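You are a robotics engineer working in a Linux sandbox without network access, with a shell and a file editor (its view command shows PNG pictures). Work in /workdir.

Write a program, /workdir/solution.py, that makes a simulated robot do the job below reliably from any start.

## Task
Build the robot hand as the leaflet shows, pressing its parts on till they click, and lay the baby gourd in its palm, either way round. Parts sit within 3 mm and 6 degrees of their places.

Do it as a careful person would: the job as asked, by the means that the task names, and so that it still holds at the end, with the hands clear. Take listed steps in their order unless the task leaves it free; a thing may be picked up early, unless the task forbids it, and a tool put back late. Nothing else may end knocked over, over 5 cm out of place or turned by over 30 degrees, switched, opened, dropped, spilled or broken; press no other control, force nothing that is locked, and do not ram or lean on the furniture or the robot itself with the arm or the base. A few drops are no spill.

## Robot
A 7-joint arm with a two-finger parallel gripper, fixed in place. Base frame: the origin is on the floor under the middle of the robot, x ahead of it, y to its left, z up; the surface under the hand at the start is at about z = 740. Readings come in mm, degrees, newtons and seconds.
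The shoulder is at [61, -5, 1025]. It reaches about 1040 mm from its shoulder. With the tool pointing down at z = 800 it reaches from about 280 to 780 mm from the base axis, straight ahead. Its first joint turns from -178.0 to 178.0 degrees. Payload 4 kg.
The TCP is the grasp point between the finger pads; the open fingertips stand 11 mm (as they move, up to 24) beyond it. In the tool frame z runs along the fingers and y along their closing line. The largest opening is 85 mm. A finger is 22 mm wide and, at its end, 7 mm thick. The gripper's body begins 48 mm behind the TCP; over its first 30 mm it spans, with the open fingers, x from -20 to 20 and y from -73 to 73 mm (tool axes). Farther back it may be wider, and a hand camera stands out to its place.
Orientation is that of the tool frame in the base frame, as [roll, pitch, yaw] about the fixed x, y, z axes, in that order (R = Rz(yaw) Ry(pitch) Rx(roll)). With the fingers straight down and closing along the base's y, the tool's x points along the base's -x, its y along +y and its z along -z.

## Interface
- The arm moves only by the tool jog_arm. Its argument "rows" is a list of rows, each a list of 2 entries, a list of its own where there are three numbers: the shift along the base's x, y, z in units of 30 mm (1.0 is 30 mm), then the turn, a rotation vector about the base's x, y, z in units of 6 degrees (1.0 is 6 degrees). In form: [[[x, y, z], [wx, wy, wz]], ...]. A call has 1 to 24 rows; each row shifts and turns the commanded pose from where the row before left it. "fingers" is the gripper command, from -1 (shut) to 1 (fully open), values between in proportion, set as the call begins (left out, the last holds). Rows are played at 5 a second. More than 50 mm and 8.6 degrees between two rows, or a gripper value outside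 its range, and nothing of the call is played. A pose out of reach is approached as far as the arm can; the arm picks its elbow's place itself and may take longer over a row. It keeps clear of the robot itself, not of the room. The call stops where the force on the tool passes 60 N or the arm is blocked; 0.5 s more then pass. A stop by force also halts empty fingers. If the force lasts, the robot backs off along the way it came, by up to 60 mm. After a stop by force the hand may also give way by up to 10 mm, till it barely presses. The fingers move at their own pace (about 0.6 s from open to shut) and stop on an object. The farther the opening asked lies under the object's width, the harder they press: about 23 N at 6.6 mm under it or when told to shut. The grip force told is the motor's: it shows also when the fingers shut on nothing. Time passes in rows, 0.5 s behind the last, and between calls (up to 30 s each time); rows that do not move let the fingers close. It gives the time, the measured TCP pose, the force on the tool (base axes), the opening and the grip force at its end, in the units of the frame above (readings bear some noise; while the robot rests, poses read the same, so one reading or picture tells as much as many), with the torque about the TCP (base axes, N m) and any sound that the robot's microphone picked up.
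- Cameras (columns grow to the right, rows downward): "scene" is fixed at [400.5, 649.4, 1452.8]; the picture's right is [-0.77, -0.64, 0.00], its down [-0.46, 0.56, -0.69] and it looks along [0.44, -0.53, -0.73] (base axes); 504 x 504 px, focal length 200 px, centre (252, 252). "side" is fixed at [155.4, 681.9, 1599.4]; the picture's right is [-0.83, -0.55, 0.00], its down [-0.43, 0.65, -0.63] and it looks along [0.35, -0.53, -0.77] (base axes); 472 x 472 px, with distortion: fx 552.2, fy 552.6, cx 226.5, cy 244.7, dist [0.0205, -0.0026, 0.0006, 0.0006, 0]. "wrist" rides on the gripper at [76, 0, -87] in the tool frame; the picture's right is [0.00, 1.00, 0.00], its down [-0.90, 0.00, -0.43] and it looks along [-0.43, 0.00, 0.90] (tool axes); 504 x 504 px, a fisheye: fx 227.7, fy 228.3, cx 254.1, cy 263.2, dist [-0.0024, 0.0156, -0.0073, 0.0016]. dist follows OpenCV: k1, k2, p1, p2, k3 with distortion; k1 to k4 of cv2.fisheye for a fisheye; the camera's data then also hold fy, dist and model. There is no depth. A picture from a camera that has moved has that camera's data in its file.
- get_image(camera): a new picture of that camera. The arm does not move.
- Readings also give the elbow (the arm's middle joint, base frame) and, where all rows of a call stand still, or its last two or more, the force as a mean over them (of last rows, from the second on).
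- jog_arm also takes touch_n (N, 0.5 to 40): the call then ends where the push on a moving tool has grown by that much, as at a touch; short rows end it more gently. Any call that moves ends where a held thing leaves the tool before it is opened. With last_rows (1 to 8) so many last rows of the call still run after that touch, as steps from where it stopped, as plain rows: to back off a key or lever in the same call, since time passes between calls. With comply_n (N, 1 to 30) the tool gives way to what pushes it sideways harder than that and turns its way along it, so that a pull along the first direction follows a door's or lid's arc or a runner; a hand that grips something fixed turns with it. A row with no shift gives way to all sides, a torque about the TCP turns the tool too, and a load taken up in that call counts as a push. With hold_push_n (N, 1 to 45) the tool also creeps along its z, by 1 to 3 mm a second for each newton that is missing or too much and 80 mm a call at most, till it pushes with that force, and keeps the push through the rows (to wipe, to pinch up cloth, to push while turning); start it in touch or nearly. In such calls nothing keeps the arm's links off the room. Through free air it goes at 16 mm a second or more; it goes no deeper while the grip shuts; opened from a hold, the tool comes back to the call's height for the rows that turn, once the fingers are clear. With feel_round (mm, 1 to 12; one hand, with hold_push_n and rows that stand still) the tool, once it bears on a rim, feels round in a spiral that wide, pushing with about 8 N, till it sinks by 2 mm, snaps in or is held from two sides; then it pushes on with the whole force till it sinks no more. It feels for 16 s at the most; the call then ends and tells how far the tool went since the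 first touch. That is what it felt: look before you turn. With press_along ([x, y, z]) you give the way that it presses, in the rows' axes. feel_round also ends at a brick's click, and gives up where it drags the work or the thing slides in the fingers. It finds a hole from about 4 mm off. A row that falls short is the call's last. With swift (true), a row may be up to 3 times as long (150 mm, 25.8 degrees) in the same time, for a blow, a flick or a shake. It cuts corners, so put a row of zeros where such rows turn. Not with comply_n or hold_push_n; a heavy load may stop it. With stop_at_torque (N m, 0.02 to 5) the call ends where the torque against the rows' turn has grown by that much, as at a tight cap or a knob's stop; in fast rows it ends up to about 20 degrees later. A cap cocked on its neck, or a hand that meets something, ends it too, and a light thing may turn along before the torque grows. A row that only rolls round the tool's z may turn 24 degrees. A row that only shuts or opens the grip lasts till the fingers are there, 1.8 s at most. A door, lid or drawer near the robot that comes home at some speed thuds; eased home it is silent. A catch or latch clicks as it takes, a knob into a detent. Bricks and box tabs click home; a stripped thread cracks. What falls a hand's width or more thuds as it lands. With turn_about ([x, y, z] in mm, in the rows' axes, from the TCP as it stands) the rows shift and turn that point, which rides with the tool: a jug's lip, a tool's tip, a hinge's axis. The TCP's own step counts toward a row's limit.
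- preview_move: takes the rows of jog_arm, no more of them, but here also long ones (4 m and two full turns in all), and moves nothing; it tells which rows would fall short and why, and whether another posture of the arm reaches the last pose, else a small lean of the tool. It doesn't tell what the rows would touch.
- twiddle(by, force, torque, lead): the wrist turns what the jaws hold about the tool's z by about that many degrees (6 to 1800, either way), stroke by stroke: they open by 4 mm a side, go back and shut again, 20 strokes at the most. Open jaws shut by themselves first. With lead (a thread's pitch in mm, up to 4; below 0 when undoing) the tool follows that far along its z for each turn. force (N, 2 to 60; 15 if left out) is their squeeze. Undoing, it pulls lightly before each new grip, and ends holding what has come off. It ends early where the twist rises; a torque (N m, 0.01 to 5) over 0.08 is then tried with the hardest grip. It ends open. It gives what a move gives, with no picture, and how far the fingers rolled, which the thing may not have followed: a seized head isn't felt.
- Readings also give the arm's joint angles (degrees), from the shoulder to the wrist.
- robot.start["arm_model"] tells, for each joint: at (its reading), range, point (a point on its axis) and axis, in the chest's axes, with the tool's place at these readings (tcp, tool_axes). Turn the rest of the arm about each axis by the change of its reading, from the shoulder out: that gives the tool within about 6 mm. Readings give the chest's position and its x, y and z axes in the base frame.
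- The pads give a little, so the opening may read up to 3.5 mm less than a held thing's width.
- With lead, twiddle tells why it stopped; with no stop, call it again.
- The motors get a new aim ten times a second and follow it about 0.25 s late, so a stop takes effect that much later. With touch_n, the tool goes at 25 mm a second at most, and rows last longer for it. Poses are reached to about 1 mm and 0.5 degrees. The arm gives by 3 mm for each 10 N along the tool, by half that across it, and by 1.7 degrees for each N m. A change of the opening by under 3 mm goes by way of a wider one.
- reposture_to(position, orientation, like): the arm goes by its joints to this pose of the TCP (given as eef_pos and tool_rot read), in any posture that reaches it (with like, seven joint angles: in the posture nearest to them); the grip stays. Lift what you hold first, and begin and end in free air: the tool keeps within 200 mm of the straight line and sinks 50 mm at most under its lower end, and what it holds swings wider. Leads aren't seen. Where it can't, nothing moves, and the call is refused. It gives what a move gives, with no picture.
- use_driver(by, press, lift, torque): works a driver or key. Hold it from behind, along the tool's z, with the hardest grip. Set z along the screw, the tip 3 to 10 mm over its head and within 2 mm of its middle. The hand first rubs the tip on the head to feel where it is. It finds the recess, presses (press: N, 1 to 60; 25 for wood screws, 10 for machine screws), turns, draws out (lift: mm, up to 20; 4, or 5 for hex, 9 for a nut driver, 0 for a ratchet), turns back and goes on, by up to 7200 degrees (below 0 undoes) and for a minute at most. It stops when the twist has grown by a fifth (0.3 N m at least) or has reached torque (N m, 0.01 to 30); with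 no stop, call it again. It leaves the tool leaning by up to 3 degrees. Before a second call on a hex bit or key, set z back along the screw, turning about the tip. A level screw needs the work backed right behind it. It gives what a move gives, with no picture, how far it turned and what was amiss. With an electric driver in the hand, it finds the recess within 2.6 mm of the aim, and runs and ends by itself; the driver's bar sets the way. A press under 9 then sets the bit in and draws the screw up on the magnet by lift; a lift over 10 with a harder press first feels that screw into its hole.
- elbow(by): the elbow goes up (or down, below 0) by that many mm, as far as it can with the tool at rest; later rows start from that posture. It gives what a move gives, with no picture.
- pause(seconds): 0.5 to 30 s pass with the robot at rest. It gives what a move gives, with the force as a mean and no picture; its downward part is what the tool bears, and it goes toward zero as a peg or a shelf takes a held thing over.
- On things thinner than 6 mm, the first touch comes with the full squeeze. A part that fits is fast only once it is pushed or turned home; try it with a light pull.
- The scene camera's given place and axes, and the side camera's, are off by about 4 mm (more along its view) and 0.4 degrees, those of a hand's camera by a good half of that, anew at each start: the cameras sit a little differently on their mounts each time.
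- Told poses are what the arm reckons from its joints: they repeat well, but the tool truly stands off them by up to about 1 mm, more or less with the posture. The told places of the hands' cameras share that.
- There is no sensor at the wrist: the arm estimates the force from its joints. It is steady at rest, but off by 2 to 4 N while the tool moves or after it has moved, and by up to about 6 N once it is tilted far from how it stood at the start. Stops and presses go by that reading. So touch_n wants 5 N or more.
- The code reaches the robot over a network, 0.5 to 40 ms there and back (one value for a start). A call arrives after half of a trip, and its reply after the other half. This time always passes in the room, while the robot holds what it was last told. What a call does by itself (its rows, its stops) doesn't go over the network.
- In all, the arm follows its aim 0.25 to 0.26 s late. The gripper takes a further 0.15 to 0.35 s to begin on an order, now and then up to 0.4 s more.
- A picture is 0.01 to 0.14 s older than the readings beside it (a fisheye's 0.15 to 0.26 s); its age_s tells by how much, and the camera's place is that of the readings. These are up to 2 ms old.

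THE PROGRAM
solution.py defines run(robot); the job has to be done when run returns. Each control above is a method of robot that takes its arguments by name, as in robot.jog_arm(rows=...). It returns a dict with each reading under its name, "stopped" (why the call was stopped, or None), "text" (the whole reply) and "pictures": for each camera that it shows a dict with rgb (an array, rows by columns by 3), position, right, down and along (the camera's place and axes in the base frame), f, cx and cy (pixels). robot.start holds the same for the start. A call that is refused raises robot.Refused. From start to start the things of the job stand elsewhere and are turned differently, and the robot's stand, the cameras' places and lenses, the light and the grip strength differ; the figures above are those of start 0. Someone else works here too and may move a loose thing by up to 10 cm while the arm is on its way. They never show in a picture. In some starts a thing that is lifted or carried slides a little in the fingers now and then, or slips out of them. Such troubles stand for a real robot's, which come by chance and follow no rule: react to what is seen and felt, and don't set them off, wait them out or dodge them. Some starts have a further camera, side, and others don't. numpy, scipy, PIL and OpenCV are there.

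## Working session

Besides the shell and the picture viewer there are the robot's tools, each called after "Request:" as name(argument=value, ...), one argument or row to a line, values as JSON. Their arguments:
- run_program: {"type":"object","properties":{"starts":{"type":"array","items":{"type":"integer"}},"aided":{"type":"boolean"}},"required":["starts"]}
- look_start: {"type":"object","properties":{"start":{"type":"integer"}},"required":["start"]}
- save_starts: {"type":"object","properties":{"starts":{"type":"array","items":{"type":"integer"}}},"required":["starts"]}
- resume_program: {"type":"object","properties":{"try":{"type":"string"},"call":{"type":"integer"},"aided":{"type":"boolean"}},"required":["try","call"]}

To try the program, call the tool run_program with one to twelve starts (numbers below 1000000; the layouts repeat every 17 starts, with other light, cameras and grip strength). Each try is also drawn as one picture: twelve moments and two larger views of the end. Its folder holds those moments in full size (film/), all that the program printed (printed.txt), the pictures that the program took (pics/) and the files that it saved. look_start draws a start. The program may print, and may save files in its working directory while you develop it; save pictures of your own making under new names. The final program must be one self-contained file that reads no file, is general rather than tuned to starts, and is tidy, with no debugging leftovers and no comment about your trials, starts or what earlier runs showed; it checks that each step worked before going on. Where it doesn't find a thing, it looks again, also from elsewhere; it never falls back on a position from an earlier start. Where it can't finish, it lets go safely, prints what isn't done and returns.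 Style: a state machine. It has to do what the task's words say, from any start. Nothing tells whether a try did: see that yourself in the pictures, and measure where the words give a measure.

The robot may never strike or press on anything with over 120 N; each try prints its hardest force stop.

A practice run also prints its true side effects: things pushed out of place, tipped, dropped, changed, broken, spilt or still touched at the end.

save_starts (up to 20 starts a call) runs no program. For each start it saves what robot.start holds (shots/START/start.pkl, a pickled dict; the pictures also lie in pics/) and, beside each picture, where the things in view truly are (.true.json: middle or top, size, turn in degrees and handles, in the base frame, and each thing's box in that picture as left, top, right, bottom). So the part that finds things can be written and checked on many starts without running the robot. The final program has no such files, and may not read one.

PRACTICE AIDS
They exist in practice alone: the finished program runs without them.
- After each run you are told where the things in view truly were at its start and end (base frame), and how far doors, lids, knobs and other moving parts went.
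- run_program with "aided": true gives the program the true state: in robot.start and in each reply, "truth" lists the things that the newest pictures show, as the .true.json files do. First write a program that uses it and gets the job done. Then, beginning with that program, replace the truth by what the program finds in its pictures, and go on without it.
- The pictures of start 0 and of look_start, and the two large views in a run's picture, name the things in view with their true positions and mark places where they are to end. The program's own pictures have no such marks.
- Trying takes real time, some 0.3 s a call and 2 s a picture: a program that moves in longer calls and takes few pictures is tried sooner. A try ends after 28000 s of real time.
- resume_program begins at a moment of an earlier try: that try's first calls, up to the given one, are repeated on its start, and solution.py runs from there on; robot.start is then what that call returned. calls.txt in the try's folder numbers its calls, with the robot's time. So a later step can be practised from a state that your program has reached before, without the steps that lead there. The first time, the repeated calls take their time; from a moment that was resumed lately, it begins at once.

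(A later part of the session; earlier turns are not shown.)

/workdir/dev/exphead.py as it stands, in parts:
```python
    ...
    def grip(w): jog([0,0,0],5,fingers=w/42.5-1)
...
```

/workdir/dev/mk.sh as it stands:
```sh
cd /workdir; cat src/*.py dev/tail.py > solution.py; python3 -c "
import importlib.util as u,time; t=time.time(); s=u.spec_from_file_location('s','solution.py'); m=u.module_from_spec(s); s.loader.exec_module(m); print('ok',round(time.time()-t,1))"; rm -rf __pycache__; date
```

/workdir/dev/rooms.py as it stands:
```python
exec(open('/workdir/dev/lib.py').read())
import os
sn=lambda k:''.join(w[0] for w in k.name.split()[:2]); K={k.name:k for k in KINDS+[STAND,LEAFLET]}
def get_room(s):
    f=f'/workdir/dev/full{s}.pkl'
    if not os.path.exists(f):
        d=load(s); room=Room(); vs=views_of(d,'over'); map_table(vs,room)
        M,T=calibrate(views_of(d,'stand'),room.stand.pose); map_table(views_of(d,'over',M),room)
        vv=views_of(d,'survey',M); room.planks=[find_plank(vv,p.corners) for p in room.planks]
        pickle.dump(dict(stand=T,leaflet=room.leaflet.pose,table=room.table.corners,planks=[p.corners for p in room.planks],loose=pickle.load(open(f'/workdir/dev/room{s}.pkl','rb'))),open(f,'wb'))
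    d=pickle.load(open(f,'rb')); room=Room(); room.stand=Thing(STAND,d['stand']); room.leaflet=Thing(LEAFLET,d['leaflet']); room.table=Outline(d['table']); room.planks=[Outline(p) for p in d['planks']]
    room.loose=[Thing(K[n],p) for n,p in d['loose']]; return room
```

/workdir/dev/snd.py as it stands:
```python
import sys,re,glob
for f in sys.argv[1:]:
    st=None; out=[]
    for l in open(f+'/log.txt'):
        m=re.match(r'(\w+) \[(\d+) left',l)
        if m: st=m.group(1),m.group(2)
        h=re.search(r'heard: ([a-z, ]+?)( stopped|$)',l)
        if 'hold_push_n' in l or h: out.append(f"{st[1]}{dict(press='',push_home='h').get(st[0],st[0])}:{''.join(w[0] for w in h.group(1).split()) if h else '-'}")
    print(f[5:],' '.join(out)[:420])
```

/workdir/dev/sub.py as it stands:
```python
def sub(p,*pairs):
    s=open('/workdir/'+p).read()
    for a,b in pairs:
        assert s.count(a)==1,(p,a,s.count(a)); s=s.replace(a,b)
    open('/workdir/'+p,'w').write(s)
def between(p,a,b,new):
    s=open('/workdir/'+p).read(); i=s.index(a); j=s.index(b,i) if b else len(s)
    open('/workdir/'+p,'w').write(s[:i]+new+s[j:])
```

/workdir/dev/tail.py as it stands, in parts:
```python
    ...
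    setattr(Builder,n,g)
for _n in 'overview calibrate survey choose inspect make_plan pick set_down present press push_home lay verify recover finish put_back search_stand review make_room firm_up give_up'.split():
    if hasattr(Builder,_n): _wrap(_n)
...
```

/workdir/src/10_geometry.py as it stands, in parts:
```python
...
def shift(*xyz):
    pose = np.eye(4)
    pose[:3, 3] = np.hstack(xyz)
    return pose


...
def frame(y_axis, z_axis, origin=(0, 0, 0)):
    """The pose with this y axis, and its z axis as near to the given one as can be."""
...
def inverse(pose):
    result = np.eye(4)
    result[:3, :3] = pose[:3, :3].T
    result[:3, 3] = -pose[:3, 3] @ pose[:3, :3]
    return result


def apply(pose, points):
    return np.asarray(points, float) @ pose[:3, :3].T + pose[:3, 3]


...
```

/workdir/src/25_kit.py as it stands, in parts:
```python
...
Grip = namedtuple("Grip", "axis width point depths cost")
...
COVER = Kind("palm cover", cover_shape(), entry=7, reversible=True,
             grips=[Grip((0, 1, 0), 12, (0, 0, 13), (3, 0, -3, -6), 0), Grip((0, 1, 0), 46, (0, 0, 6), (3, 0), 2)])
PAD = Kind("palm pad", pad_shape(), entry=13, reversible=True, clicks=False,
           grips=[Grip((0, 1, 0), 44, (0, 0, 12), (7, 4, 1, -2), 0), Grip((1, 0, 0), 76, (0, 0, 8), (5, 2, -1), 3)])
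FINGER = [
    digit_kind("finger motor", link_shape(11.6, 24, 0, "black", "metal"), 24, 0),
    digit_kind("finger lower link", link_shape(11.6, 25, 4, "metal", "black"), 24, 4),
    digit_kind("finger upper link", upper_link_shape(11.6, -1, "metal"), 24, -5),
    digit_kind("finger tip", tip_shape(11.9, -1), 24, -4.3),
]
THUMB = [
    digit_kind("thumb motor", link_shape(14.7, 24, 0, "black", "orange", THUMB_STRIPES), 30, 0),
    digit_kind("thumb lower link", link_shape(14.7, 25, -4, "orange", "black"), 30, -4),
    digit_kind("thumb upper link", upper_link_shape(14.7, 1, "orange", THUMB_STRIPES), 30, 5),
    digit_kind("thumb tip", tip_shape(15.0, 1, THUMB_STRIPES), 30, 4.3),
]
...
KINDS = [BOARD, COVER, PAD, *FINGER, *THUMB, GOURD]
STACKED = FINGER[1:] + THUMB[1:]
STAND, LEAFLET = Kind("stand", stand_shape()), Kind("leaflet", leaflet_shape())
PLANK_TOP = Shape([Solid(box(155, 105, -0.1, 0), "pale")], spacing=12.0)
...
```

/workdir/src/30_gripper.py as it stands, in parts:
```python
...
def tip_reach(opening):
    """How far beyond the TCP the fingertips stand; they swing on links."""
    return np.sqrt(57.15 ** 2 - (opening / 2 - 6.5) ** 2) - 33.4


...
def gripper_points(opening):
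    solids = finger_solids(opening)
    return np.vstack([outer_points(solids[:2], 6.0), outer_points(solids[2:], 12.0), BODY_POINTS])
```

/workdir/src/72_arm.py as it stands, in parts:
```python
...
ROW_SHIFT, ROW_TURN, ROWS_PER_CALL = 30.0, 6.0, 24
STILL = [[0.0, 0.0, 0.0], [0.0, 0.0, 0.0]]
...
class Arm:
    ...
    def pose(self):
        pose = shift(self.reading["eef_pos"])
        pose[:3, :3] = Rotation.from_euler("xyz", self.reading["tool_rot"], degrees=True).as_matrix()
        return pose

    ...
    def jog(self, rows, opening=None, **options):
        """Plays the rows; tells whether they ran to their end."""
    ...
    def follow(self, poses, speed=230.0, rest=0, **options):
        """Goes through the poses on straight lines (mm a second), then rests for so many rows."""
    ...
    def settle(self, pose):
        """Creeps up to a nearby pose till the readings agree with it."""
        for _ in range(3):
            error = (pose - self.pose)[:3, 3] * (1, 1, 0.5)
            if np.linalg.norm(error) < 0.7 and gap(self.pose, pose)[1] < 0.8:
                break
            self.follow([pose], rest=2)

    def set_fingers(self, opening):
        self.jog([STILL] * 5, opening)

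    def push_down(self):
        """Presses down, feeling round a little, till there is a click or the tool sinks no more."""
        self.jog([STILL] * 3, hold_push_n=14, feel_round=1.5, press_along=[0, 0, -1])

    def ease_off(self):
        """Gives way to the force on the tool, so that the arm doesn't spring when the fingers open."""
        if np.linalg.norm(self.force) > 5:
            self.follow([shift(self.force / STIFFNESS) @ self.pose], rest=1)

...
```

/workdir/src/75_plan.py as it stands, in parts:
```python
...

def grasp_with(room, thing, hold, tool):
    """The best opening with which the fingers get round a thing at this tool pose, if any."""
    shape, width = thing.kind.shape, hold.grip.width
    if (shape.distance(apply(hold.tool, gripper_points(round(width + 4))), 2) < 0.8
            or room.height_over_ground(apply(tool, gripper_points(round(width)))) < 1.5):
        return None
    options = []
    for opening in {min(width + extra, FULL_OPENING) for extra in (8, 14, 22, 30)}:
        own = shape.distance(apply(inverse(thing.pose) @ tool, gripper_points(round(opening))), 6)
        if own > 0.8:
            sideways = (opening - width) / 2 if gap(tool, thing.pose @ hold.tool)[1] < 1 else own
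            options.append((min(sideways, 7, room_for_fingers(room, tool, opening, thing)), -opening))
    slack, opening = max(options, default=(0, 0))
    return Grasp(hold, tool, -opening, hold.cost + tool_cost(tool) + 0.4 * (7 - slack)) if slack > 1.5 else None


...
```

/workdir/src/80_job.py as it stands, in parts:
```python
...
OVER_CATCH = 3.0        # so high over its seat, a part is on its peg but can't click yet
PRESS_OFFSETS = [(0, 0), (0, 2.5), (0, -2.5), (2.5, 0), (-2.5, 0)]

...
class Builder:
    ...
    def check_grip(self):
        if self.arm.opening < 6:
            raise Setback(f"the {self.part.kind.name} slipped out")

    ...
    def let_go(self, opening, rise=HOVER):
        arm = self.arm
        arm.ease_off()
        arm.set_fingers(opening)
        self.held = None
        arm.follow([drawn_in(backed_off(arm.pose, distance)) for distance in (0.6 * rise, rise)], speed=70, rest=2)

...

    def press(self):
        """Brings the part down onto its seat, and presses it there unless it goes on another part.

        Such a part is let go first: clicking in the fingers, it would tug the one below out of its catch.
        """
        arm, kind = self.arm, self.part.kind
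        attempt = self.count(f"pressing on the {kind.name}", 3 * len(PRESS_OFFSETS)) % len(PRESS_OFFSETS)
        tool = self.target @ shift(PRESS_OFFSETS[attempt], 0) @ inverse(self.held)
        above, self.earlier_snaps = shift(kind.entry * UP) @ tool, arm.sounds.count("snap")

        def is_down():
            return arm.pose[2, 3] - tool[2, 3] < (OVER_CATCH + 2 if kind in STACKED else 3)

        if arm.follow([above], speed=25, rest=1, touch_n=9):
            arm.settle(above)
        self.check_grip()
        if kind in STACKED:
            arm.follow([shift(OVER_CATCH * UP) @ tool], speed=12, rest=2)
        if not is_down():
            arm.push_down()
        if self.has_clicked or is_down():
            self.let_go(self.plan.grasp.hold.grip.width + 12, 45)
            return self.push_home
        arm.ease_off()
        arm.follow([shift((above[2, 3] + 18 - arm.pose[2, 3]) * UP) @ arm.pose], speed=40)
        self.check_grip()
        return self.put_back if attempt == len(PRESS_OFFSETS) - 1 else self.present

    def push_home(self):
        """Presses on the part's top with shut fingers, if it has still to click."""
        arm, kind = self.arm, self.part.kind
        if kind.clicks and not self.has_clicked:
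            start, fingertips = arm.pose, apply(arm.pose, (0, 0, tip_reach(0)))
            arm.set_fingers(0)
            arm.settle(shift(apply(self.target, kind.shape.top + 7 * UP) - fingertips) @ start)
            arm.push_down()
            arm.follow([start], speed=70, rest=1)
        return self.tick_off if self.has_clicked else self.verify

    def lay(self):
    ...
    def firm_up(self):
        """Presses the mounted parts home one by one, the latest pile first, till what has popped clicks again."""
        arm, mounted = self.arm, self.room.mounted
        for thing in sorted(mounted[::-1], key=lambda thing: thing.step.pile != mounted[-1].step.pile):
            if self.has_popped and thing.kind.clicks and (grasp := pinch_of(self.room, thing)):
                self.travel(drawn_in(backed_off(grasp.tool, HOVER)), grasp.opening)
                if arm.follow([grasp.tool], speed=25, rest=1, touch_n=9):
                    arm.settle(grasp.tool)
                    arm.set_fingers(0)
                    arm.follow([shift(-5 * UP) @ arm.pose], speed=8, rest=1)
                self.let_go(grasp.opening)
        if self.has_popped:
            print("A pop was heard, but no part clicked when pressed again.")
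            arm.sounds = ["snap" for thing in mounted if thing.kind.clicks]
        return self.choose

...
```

View /tmp/o.png

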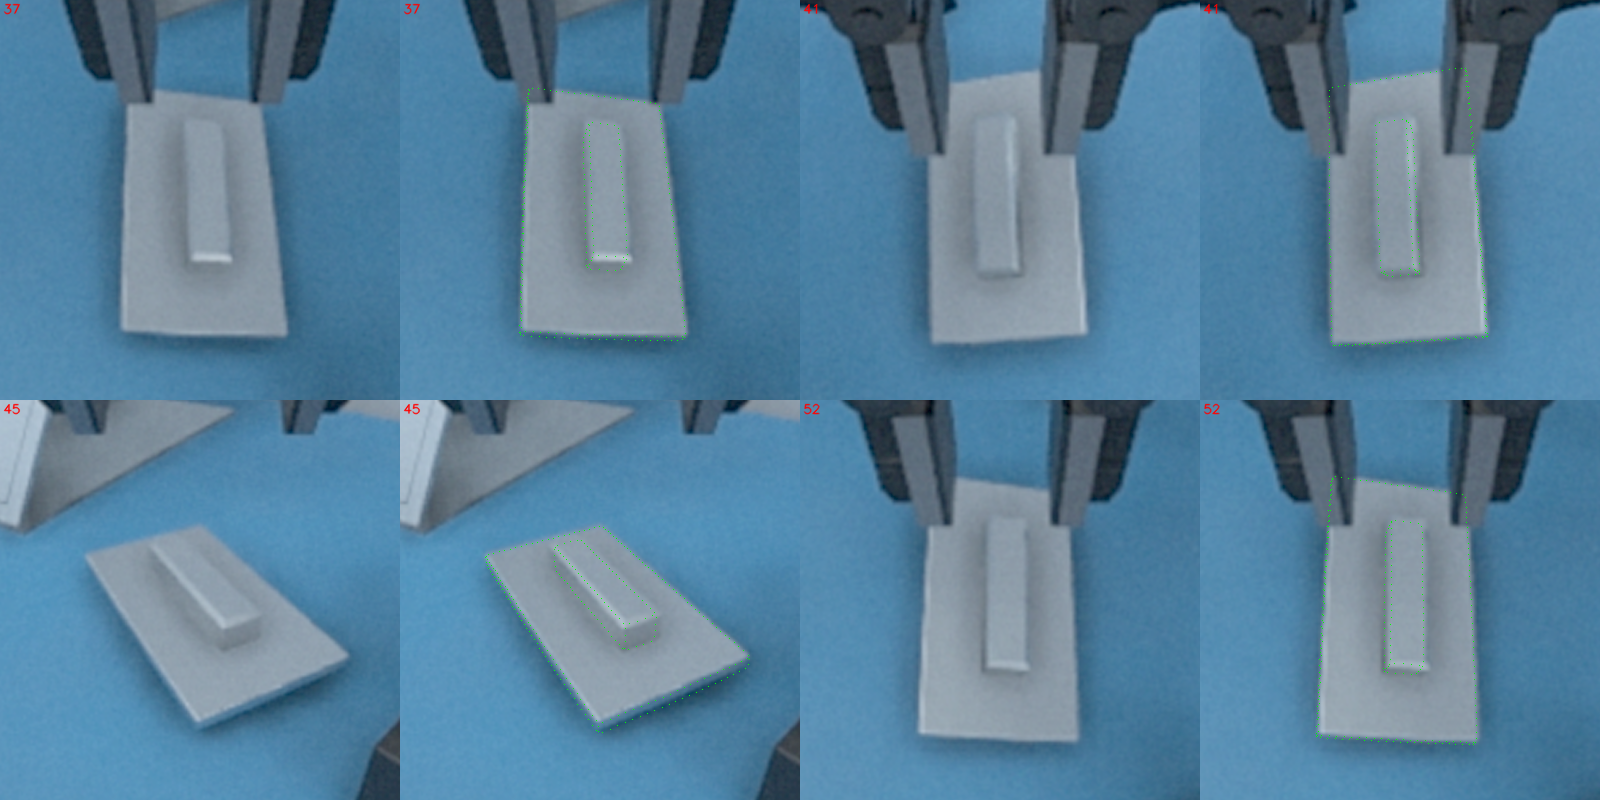

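```bash
cd /workdir && grep -n "def distance" -A14 src/20_shape.py; export OMP_NUM_THREADS=1 OPENBLAS_NUM_THREADS=1; (ALL=1 python3 dev/t14.py 1 3 4 5 6 7 > /tmp/b1.txt & ALL=1 python3 dev/t14.py 8 9 10 11 12 13 16 > /tmp/b2.txt; wait); cat /tmp/b1.txt /tmp/b2.txt
```

```text
142:    def distance(self, points, limit):
143-        """About how near the nearest of the points comes, up to a limit."""
144-        near = points[(abs(points - self.centre) < self.half_size + limit).all(1)]
145-        return self.outside(near).min(initial=limit) if len(near) else limit
146-
147-    def visible_edges(self, eye):
148-        sight = eye - self.edge_points
149-        left = (sight * self.edge_left).sum(1) > 0
150-        right = (sight * self.edge_right).sum(1) > 0
151-        seen = np.flatnonzero(np.where(self.edge_sharp, left | right, left ^ right))
152-        for solid in self.solids if len(self.solids) > 1 else ():
153-            seen = seen[~solid.hides(self.edge_points[seen], eye)]
154-        return seen
155-
156-
1 3.2 db [r733 t13>0 ax1 hc1.2 11/20] | pp [r854 t0>0 ax1 hc0.8 30/30] | fm [r727 t0>0 ax0 10/10] | fm [r743 t0>0 ax0 10/10] | fl [r739 t0>0 ax0 10/10] | tu [r727 t0>0 ax1 hc1.2 17/17] | fu [r790 t0>0 ax0 20/20] | fu [r688 t77>18 ax0 7/52] [r531 t18>0 ax0 2/20] | ft [r674 t0>0 ax0 0/0] | ft [r637 t27>0 ax1 hc1.2 11/32] | bg x-22 25/25 roll2
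3 3.3 fl [r535 t0>0 ax1 hc0.5 11/11] | fl [r574 t89>0 ax1 hc2.0 39/51 sk14] | fu [r535 t22>0 ax0 18/10] | fu [r686 t88>90 ax1 hc0.5 2/0] [r516 t90>0 ax1 hc2.5 40/51] | ft [r593 t0>0 ax0 0/0] | bg x22 25/25 roll2
4 3.3 pp [r860 t0>0 ax1 hc0.8 30/30] | fl [r604 t12>0 ax0 2/10] | fu [r331 t89>18 ax1 hc2.0 23/53 sk14] [r519 t18>0 ax0 18/0] | ft [r616 t0>0 ax0 0/0] | ft [r756 t0>0 ax0 20/20] | bg x22 25/25 roll2
5 3.2 pc [r756 t0>0 ax1 hc0.8 20/20] | pp [r686 t6>0 ax1 4/10] | tl [r823 t0>0 ax1 hc1.2 32/32] | ft [r724 t0>0 ax1 hc0.5 16/16] | bg x22 25/25 roll2
6 3.2 pc [r637 t4>0 ax1 4/0] | fm [r774 t0>0 ax0 20/20] | fl [r548 t0>0 ax0 20/20] | fu [r690 t88>0 ax1 hc2.5 38/51] | tt [r670 t83>18 ax0 hc1.5 19/52 sk14] [r564 t18>0 ax0 2/20] | bg x-22 25/25 roll2
7 3.2 fm [r748 t0>0 ax0 20/20] | tl [r832 t0>0 ax0 hc0.8 30/30] | fl [r793 t0>0 ax0 20/20] | fu [r675 t77>18 ax0 7/52] [r539 t18>0 ax0 2/20] | ft [r780 t0>0 ax0 20/20] | ft [r726 t0>0 ax0 10/10] | bg x-22 1/30 roll30
8 3.6 pc [r784 t0>0 ax1 hc1.5 17/10 sk14] | pp [r648 t7>0 ax1 7/0] | tm [r819 t0>0 ax0 20/20] | fl [r617 t0>0 ax0 0/0] | bg x22 25/25 roll2
9 3.0 pp [r630 t9>0 ax1 1/10] | tm [r810 t0>0 ax1 hc0.5 20/20] | fm [r796 t0>0 ax0 20/20] | fm [r445 t90>0 ax1 hc2.0 40/50] | ft [r750 t0>0 ax1 hc0.5 16/16] | ft [r730 t29>0 ax0 hc0.8 7/30] | bg x-22 25/30 roll5
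10 3.4 db [r785 t13>0 ax0 hc1.5 27/40] | fm [r758 t0>0 ax0 20/20] | fl [r357 t0>0 ax0 10/10] | tu [r503 t20>0 ax0 20/0] | fu [r482 t0>0 ax0 0/0] | fu [r700 t107>104 ax0 3/6 sk14] [r525 t104>0 ax0 hc1.5 54/50] | tt [r749 t0>0 ax0 20/20] | bg x22 25/25 roll2
11 3.4 fm [r637 t89>18 ax1 hc1.2 19/52] [r511 t18>0 ax0 18/0] | fu [r498 t88>90 ax1 hc0.5 2/0 sk14] [r506 t90>0 ax1 hc2.0 50/42] | bg x22 3/30 roll30
12 3.2 tm [r483 t21>0 ax1 hc0.5 2/20] | fm [r682 t27>0 ax0 8/20] | tl [r738 t0>0 ax1 hc0.5 15/15] | fu [r824 t0>0 ax1 hc1.2 24/24] | bg x-22 25/25 roll2
13 3.3 db [r688 t12>0 ax0 12/10] | fm [r634 t89>0 ax0 hc1.5 39/50 sk28] | fu [r645 t24>0 ax0 hc0.8 24/0] | tt [r755 t0>0 ax0 20/20] | ft [r774 t0>0 ax0 20/20] | bg x22 25/25 roll2
16 3.1 fm [r546 t89>18 ax1 hc2.5 19/52] [r623 t18>0 ax0 18/0] | fl [r735 t0>0 ax1 hc0.5 15/15] | fu [r805 t0>0 ax1 hc1.2 24/24] | fu [r901 t0>0 ax1 hc2.0 42/42] | ft [r733 t0>0 ax0 20/20] | bg x-22 25/30 roll5
```

```bash
cd /workdir && cat > /tmp/e.py <<'E'
exec(open('/workdir/dev/sub.py').read())
sub('src/75_plan.py',
('''def grasp_with(room, thing, hold, tool):
''','''def bites(shape, tool, width):
    """Whether both pads reach well over a part's sides; the tool pose is in the part's frame."""
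    patch = np.array([(x, 0, tip_reach(width) - z) for x in (-7.5, -4, 0, 4, 7.5) for z in (3.5, 7, 12)])
    return all(shape.distance(apply(tool, patch + (0, side * (width / 2 - 4), 0)), 1) < 0 for side in (-1, 1))


def grasp_with(room, thing, hold, tool):
'''),
('''    if (shape.distance(apply(hold.tool, gripper_points(round(width + 4))), 2) < 0.8
''','''    if (not bites(shape, inverse(thing.pose) @ tool, width)
            or shape.distance(apply(hold.tool, gripper_points(round(width + 4))), 2) < 0.8
'''))
sub('src/25_kit.py',
('''             grips=[Grip((0, 1, 0), 12, (0, 0, 13), (3, 0, -3, -6), 0), Grip((0, 1, 0), 46, (0, 0, 6), (3, 0), 2)])
''','''             grips=[Grip((0, 1, 0), 12, (0, 0, 13), (3, 1.5, 0, -1.5, -3), 0),
                    Grip((0, 1, 0), 46, (0, 0, 6), (3, 0, -2), 2),
                    *(Grip((1, 0, 0), 46, (0, y, 13), (1, 0, -1, -2, -3), 1) for y in (-4, 4))])
'''),
('''STACKED = FINGER[1:] + THUMB[1:]
''','''TUGGING = THUMB[1:]     # in clicking, these tug at the parts below them
'''))
between('src/80_job.py','    def press(self):','    def push_home(self):','''    def press(self):
        """Brings the part down onto its seat, and presses it there unless it is one that tugs."""
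        arm, kind = self.arm, self.part.kind
        attempt = self.count(f"pressing on the {kind.name}", 3 * len(PRESS_OFFSETS)) % len(PRESS_OFFSETS)
        tool = self.target @ shift(PRESS_OFFSETS[attempt], 0) @ inverse(self.held)
        above, self.earlier_snaps = shift(kind.entry * UP) @ tool, arm.sounds.count("snap")
        if arm.follow([above], speed=25, rest=1, touch_n=9):
            arm.settle(above)
        self.check_grip()
        if kind in TUGGING:
            arm.follow([shift(OVER_CATCH * UP) @ tool], speed=12, rest=2)
            if not self.has_clicked and arm.pose[2, 3] < tool[2, 3] + OVER_CATCH + 1.8:
                return self.clamp_home
        else:
            arm.push_down()
        if self.has_clicked or arm.pose[2, 3] < tool[2, 3] + 3:
            self.let_go(self.plan.grasp.hold.grip.width + 12, 45)
            return self.push_home
        arm.ease_off()
        arm.follow([shift((above[2, 3] + 18 - arm.pose[2, 3]) * UP) @ arm.pose], speed=40)
        self.check_grip()
        return self.put_back if attempt == len(PRESS_OFFSETS) - 1 else self.present

    def clamp_home(self):
        """Grips the part together with the one below and bears down, so that the pile is held as it clicks."""
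        arm, width = self.arm, self.plan.grasp.hold.grip.width
        deep = shift(-CLAMP_DEPTH * UP) @ self.target @ self.plan.grasp.hold.tool
        arm.set_fingers(width + 8)
        self.held = None
        if arm.follow([deep], speed=25, rest=2, touch_n=9):
            arm.settle(deep)
            arm.set_fingers(0)
            for distance in (7, 2, 2):
                if not self.has_clicked:
                    arm.bear_down(distance)
        self.let_go(width + 12, 45 + CLAMP_DEPTH)
        return self.push_home

''')
sub('src/80_job.py',('''PRESS_OFFSETS =''','''CLAMP_DEPTH = 14.0      # so far below their place on a part, the pads reach the next part too
PRESS_OFFSETS ='''),
('''                    arm.follow([shift(-5 * UP) @ arm.pose], speed=8, rest=1)
''','''                    arm.bear_down(6)
'''))
sub('src/72_arm.py',('''    def ease_off(self):''','''    def bear_down(self, distance):
        """Aims so much lower than before; on a firm thing, each millimetre adds about 2 N."""
        count = int(np.ceil(distance / 2))
        self.jog([[[0.0, 0.0, -distance / count / ROW_SHIFT], STILL[1]]] * count + [STILL] * 2)

    def ease_off(self):'''))
s=open('/workdir/dev/tail.py').read().replace('press push_home','press clamp_home push_home'); open('/workdir/dev/tail.py','w').write(s)
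s=open('/workdir/dev/snd.py').read().replace("push_home='h'","push_home='h',clamp_home='c'"); open('/workdir/dev/snd.py','w').write(s)
E
python3 /tmp/e.py; export OMP_NUM_THREADS=1 OPENBLAS_NUM_THREADS=1; (ALL=1 python3 dev/t14.py 1 3 4 5 6 7 > /tmp/c1.txt & ALL=1 python3 dev/t14.py 8 9 10 11 12 13 16 > /tmp/c2.txt; wait); python3 - <<'E'
a=open('/tmp/b1.txt').read().split('\n')+open('/tmp/b2.txt').read().split('\n'); b=open('/tmp/c1.txt').read().split('\n')+open('/tmp/c2.txt').read().split('\n')
for x,y in zip(a,b):
    if x:
        s=x.split()[0]; x=x.split(' ',2)[2].split(' | '); y=y.split(' ',2)[2].split(' | ')
        if x!=y: print(s,[i for i in x if i not in y],'->',[i for i in y if i not in x])
E
```

```text
5 ['pc [r756 t0>0 ax1 hc0.8 20/20]'] -> ['pc [r756 t0>0 ax0 hc1.0 20/20]']
8 ['pc [r784 t0>0 ax1 hc1.5 17/10 sk14]'] -> ['pc [r784 t0>0 ax0 hc1.0 20/20]']
```

```bash
cd /workdir && bash dev/mk.sh && echo 'STEPS[:]=[s for s in STEPS if s.kind in (BOARD,COVER) or s.kind in THUMB]' >> solution.py
```

```text
ok 0.5
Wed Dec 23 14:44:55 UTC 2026
```

Request:
run_program(
  starts=[25,2,15,27,24,5],
)

```text
start 25: the program ran to its end; ended at 568 s after 352 calls; force stops 0; side effects: none; picture: runs/026_start25/film.png
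truly, at the start (base frame, mm): robot hand stand middle [513.0, -97.0, 772.0], turned -97.0 degrees; palm pad middle [364.0, -572.0, 756.0], turned 58.0 degrees; baby gourd middle [435.0, -353.0, 772.0], turned -92.0 degrees; driver board middle [694.0, -176.0, 748.0], turned -51.0 degrees; palm cover middle [752.0, -370.0, 749.0], turned -125.0 degrees; finger motor middle [393.0, 42.0, 752.0], turned 80.0 degrees; finger lower link middle [657.0, 205.0, 756.0], turned 175.0 degrees; finger upper link middle [561.0, 174.0, 764.0], turned 174.0 degrees; finger tip middle [443.0, 238.0, 765.0], turned -83.0 degrees; finger motor middle [650.0, 365.0, 756.0], turned -31.0 degrees; finger lower link middle [560.0, 242.0, 765.0], turned -180.0 degrees; finger upper link middle [437.0, 296.0, 764.0], turned 167.0 degrees; finger tip middle [675.0, 85.0, 756.0], turned -139.0 degrees; finger motor middle [350.0, 210.0, 756.0], turned -76.0 degrees; finger lower link middle [677.0, -16.0, 756.0], turned 80.0 degrees; finger upper link middle [346.0, 3.0, 755.0], turned -32.0 degrees
truly, at the end (base frame, mm): robot hand stand middle [513.0, -97.0, 772.0], turned -97.0 degrees; palm pad middle [364.0, -572.0, 756.0], turned 58.0 degrees; baby gourd middle [435.0, -353.0, 772.0], turned -92.0 degrees; driver board middle [535.0, -100.0, 779.0], turned -97.0 degrees; palm cover middle [653.0, 8.0, 749.0], turned 62.0 degrees; finger motor middle [383.0, 419.0, 756.0], turned 53.0 degrees; finger lower link middle [657.0, 205.0, 756.0], turned 175.0 degrees; finger upper link middle [561.0, 174.0, 764.0], turned 174.0 degrees; finger tip middle [443.0, 238.0, 765.0], turned -83.0 degrees; finger motor middle [650.0, 365.0, 756.0], turned -31.0 degrees; finger lower link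 middle [560.0, 242.0, 765.0], turned -180.0 degrees; finger upper link middle [437.0, 296.0, 764.0], turned 167.0 degrees; finger tip middle [675.0, 85.0, 756.0], turned -139.0 degrees; finger motor middle [350.0, 210.0, 756.0], turned -76.0 degrees; finger lower link middle [726.0, 18.0, 756.0], turned 80.0 degrees; finger upper link middle [346.0, 3.0, 755.0], turned -32.0 degrees
Setback: stopped in row 18: the held thing left the tool; the commanded pose is now the measured one
Setback: the fingers met something on their way to the palm cover
Stopped: inspecting the palm cover took too many tries. Not done: palm cover, thumb motor, thumb lower link, thumb upper link, thumb tip.
left 5 real 514 cpu 66

start 2: the program ran to its end; ended at 471 s after 287 calls; force stops 0; side effects: none; picture: runs/026_start2/film.png
truly, at the start (base frame, mm): robot hand stand middle [518.0, 50.0, 772.0], turned -90.0 degrees; palm pad middle [424.0, -326.0, 759.0], turned -148.0 degrees; baby gourd middle [383.0, -155.0, 763.0], turned -102.0 degrees; driver board middle [540.0, -139.0, 757.0], turned -115.0 degrees; palm cover middle [679.0, -208.0, 751.0], turned 131.0 degrees; finger motor middle [442.0, 511.0, 756.0], turned 172.0 degrees; finger lower link middle [572.0, 523.0, 756.0], turned 17.0 degrees; finger upper link middle [800.0, 250.0, 755.0], turned 7.0 degrees; finger tip middle [736.0, 325.0, 756.0], turned 17.0 degrees; finger motor middle [384.0, 26.0, 756.0], turned 97.0 degrees; finger lower link middle [541.0, 264.0, 765.0], turned -77.0 degrees; finger upper link middle [343.0, 370.0, 755.0], turned 46.0 degrees; finger tip middle [645.0, 115.0, 756.0], turned 73.0 degrees; finger motor middle [360.0, 222.0, 756.0], turned -163.0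 degrees; finger lower link middle [442.0, 444.0, 765.0], turned 91.0 degrees; finger upper link middle [444.0, 328.0, 764.0], turned -62.0 degrees
truly, at the end (base frame, mm): robot hand stand middle [518.0, 50.0, 772.0], turned -90.0 degrees; palm pad middle [424.0, -326.0, 759.0], turned -148.0 degrees; baby gourd middle [383.0, -155.0, 763.0], turned -102.0 degrees; driver board middle [540.0, 50.0, 779.0], turned -90.0 degrees; palm cover middle [540.0, 50.0, 797.0], turned -90.0 degrees; finger motor middle [442.0, 511.0, 756.0], turned 172.0 degrees; finger lower link middle [572.0, 523.0, 756.0], turned 17.0 degrees; finger upper link middle [800.0, 250.0, 755.0], turned 7.0 degrees; finger tip middle [736.0, 325.0, 756.0], turned 17.0 degrees; finger motor middle [384.0, 26.0, 756.0], turned 97.0 degrees; finger lower link middle [541.0, 264.0, 765.0], turned -77.0 degrees; finger upper link middle [343.0, 370.0, 755.0], turned 46.0 degrees; finger tip middle [645.0, 115.0, 756.0], turned 73.0 degrees; finger motor middle [360.0, 222.0, 756.0], turned -163.0 degrees; finger lower link middle [442.0, 444.0, 765.0], turned 91.0 degrees; finger upper link middle [444.0, 328.0, 764.0], turned -62.0 degrees
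A pop was heard, but no part clicked when pressed again.
The hand is built and holds the gourd.
left 0 real 425 cpu 28

start 15: the program ran to its end; ended at 551 s after 361 calls; force stops 0; side effects: none; picture: runs/026_start15/film.png
truly, at the start (base frame, mm): robot hand stand middle [568.0, -100.0, 772.0], turned -90.0 degrees; palm pad middle [433.0, -475.0, 757.0], turned -117.0 degrees; baby gourd middle [388.0, -328.0, 763.0], turned -132.0 degrees; driver board middle [719.0, -133.0, 748.0], turned 78.0 degrees; palm cover middle [628.0, -273.0, 758.0], turned -84.0 degrees; finger motor middle [657.0, 35.0, 765.0], turned -42.0 degrees; finger lower link middle [642.0, 303.0, 765.0], turned -118.0 degrees; finger upper link middle [661.0, 393.0, 755.0], turned -153.0 degrees; finger tip middle [494.0, 356.0, 756.0], turned -26.0 degrees; finger motor middle [417.0, 182.0, 756.0], turned 57.0 degrees; finger lower link middle [402.0, -155.0, 756.0], turned -150.0 degrees; finger upper link middle [414.0, -54.0, 755.0], turned -154.0 degrees; finger tip middle [705.0, -31.0, 756.0], turned -61.0 degrees; finger motor middle [499.0, 92.0, 765.0], turned -159.0 degrees; finger lower link middle [735.0, 100.0, 756.0], turned 110.0 degrees; finger upper link middle [415.0, 94.0, 755.0], turned 44.0 degrees
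truly, at the end (base frame, mm): robot hand stand middle [568.0, -100.0, 772.0], turned -90.0 degrees; palm pad middle [433.0, -475.0, 757.0], turned -117.0 degrees; baby gourd middle [388.0, -328.0, 763.0], turned -132.0 degrees; driver board middle [590.0, -100.0, 779.0], turned 90.0 degrees; palm cover middle [590.0, -100.0, 797.0], turned 90.0 degrees; finger motor middle [657.0, 35.0, 765.0], turned -42.0 degrees; finger lower link middle [642.0, 303.0, 765.0], turned -118.0 degrees; finger upper link middle [661.0, 393.0, 755.0], turned -153.0 degrees; finger tip middle [494.0, 356.0, 756.0], turned -26.0 degrees; finger motor middle [417.0, 182.0, 756.0], turned 57.0 degrees; finger lower link middle [402.0, -155.0, 756.0], turned -150.0 degrees; finger upper link middle [414.0, -54.0, 755.0], turned -154.0 degrees; finger tip middle [705.0, -31.0, 756.0], turned -61.0 degrees; finger motor middle [499.0, 92.0, 765.0], turned -159.0 degrees; finger lower link middle [735.0, 100.0, 756.0], turned 110.0 degrees; finger upper link middle [415.0, 94.0, 755.0], turned 44.0 degrees
Setback: stopped in row 12: the held thing left the tool; the commanded pose is now the measured one
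Setback: the thumb lower link slipped out
A pop was heard, but no part clicked when pressed again.
The hand is built and holds the gourd.
left 0 real 520 cpu 33

start 27: the program ran to its end; ended at 478 s after 287 calls; force stops 0; side effects: none; picture: runs/026_start27/film.png
truly, at the start (base frame, mm): robot hand stand middle [563.0, -54.0, 772.0], turned -88.0 degrees; palm pad middle [602.0, -219.0, 760.0], turned 168.0 degrees; baby gourd middle [395.0, -191.0, 763.0], turned 102.0 degrees; driver board middle [693.0, -464.0, 753.0], turned 96.0 degrees; palm cover middle [415.0, -481.0, 749.0], turned -69.0 degrees; finger motor middle [752.0, 312.0, 756.0], turned -89.0 degrees; finger lower link middle [608.0, 417.0, 756.0], turned -64.0 degrees; finger upper link middle [709.0, 264.0, 751.0], turned -74.0 degrees; finger tip middle [430.0, 137.0, 756.0], turned -132.0 degrees; finger motor middle [511.0, 312.0, 765.0], turned -94.0 degrees; finger lower link middle [417.0, 220.0, 756.0], turned -74.0 degrees; finger upper link middle [416.0, 327.0, 755.0], turned 131.0 degrees; finger tip middle [734.0, 233.0, 756.0], turned 4.0 degrees; finger motor middle [517.0, 73.0, 765.0], turned 158.0 degrees; finger lower link middle [414.0, -49.0, 756.0], turned 77.0 degrees; finger upper link middle [667.0, 108.0, 764.0], turned -34.0 degrees
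truly, at the end (base frame, mm): robot hand stand middle [563.0, -54.0, 772.0], turned -88.0 degrees; palm pad middle [602.0, -219.0, 760.0], turned 169.0 degrees; baby gourd middle [395.0, -191.0, 763.0], turned 102.0 degrees; driver board middle [585.0, -53.0, 779.0], turned -89.0 degrees; palm cover middle [585.0, -53.0, 797.0], turned 92.0 degrees; finger motor middle [752.0, 312.0, 756.0], turned -89.0 degrees; finger lower link middle [608.0, 417.0, 756.0], turned -64.0 degrees; finger upper link middle [709.0, 264.0, 751.0], turned -74.0 degrees; finger tip middle [430.0, 137.0, 756.0], turned -132.0 degrees; finger motor middle [511.0, 312.0, 765.0], turned -94.0 degrees; finger lower link middle [417.0, 220.0, 756.0], turned -74.0 degrees; finger upper link middle [416.0, 327.0, 755.0], turned 131.0 degrees; finger tip middle [734.0, 233.0, 756.0], turned 4.0 degrees; finger motor middle [517.0, 73.0, 765.0], turned 158.0 degrees; finger lower link middle [414.0, -49.0, 756.0], turned 77.0 degrees; finger upper link middle [667.0, 108.0, 764.0], turned -34.0 degrees
A pop was heard, but no part clicked when pressed again.
The hand is built and holds the gourd.
left 0 real 454 cpu 30

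start 24: the program ran to its end; ended at 503 s after 283 calls; force stops 0; side effects: rh tip t is still touched; picture: runs/026_start24/film.png
truly, at the start (base frame, mm): robot hand stand middle [556.0, 4.0, 772.0], turned -92.0 degrees; palm pad middle [448.0, -460.0, 751.0], turned 150.0 degrees; baby gourd middle [421.0, -209.0, 763.0], turned 73.0 degrees; driver board middle [538.0, -146.0, 757.0], turned 153.0 degrees; palm cover middle [579.0, -466.0, 751.0], turned 127.0 degrees; finger motor middle [522.0, 463.0, 756.0], turned 37.0 degrees; finger lower link middle [791.0, 311.0, 756.0], turned -38.0 degrees; finger upper link middle [712.0, 178.0, 753.0], turned 68.0 degrees; finger tip middle [563.0, 524.0, 756.0], turned 173.0 degrees; finger motor middle [795.0, 146.0, 756.0], turned -39.0 degrees; finger lower link middle [710.0, 43.0, 756.0], turned 22.0 degrees; finger upper link middle [413.0, 269.0, 755.0], turned 79.0 degrees; finger tip middle [518.0, 242.0, 765.0], turned -69.0 degrees; finger motor middle [718.0, 236.0, 756.0], turned 127.0 degrees; finger lower link middle [418.0, 124.0, 756.0], turned -48.0 degrees; finger upper link middle [530.0, 162.0, 764.0], turned 13.0 degrees
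truly, at the end (base frame, mm): robot hand stand middle [556.0, 4.0, 772.0], turned -92.0 degrees; palm pad middle [448.0, -460.0, 751.0], turned 150.0 degrees; baby gourd middle [421.0, -209.0, 763.0], turned 73.0 degrees; driver board middle [578.0, 3.0, 779.0], turned -92.0 degrees; palm cover middle [578.0, 3.0, 797.0], turned -92.0 degrees; finger motor middle [522.0, 463.0, 756.0], turned 37.0 degrees; finger lower link middle [791.0, 311.0, 756.0], turned -38.0 degrees; finger upper link middle [712.0, 178.0, 753.0], turned 68.0 degrees; finger tip middle [563.0, 524.0, 756.0], turned 173.0 degrees; finger motor middle [795.0, 146.0, 756.0], turned -39.0 degrees; finger lower link middle [710.0, 43.0, 756.0], turned 22.0 degrees; finger upper link middle [413.0, 269.0, 755.0], turned 79.0 degrees; finger tip middle [518.0, 242.0, 765.0], turned -69.0 degrees; finger motor middle [718.0, 236.0, 756.0], turned 127.0 degrees; finger lower link middle [418.0, 124.0, 756.0], turned -48.0 degrees; finger upper link middle [530.0, 162.0, 764.0], turned 13.0 degrees
A pop was heard, but no part clicked when pressed again.
The hand is built and holds the gourd.
left 0 real 469 cpu 27

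start 5: the program ran to its end; ended at 445 s after 272 calls; force stops 0; side effects: none; picture: runs/026_start5/film.png
truly, at the start (base frame, mm): robot hand stand middle [481.0, 256.0, 772.0], turned -46.0 degrees; palm pad middle [733.0, -127.0, 756.0], turned 111.0 degrees; baby gourd middle [681.0, 274.0, 767.0], turned -134.0 degrees; driver board middle [378.0, 360.0, 757.0], turned 169.0 degrees; palm cover middle [775.0, 245.0, 749.0], turned 77.0 degrees; finger motor middle [398.0, 612.0, 756.0], turned 47.0 degrees; finger lower link middle [283.0, 376.0, 765.0], turned 177.0 degrees; finger upper link middle [172.0, 520.0, 764.0], turned 122.0 degrees; finger tip middle [519.0, 527.0, 756.0], turned -146.0 degrees; finger motor middle [246.0, 235.0, 756.0], turned -96.0 degrees; finger lower link middle [189.0, 460.0, 765.0], turned 161.0 degrees; finger upper link middle [364.0, 138.0, 755.0], turned -82.0 degrees; finger tip middle [559.0, 481.0, 756.0], turned 6.0 degrees; finger motor middle [192.0, 309.0, 756.0], turned 132.0 degrees; finger lower link middle [241.0, 500.0, 765.0], turned 59.0 degrees; finger upper link middle [597.0, 409.0, 755.0], turned 49.0 degrees
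truly, at the end (base frame, mm): robot hand stand middle [481.0, 256.0, 772.0], turned -46.0 degrees; palm pad middle [733.0, -127.0, 756.0], turned 111.0 degrees; baby gourd middle [681.0, 274.0, 767.0], turned -134.0 degrees; driver board middle [497.0, 271.0, 779.0], turned 134.0 degrees; palm cover middle [497.0, 271.0, 797.0], turned -46.0 degrees; finger motor middle [398.0, 612.0, 756.0], turned 47.0 degrees; finger lower link middle [283.0, 376.0, 765.0], turned 177.0 degrees; finger upper link middle [172.0, 520.0, 764.0], turned 122.0 degrees; finger tip middle [519.0, 527.0, 756.0], turned -146.0 degrees; finger motor middle [246.0, 235.0, 756.0], turned -96.0 degrees; finger lower link middle [189.0, 460.0, 765.0], turned 161.0 degrees; finger upper link middle [364.0, 138.0, 755.0], turned -82.0 degrees; finger tip middle [559.0, 481.0, 756.0], turned 6.0 degrees; finger motor middle [192.0, 309.0, 756.0], turned 132.0 degrees; finger lower link middle [241.0, 500.0, 765.0], turned 59.0 degrees; finger upper link middle [597.0, 409.0, 755.0], turned 49.0 degrees
A pop was heard, but no part clicked when pressed again.
The hand is built and holds the gourd.
left 0 real 421 cpu 28
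```

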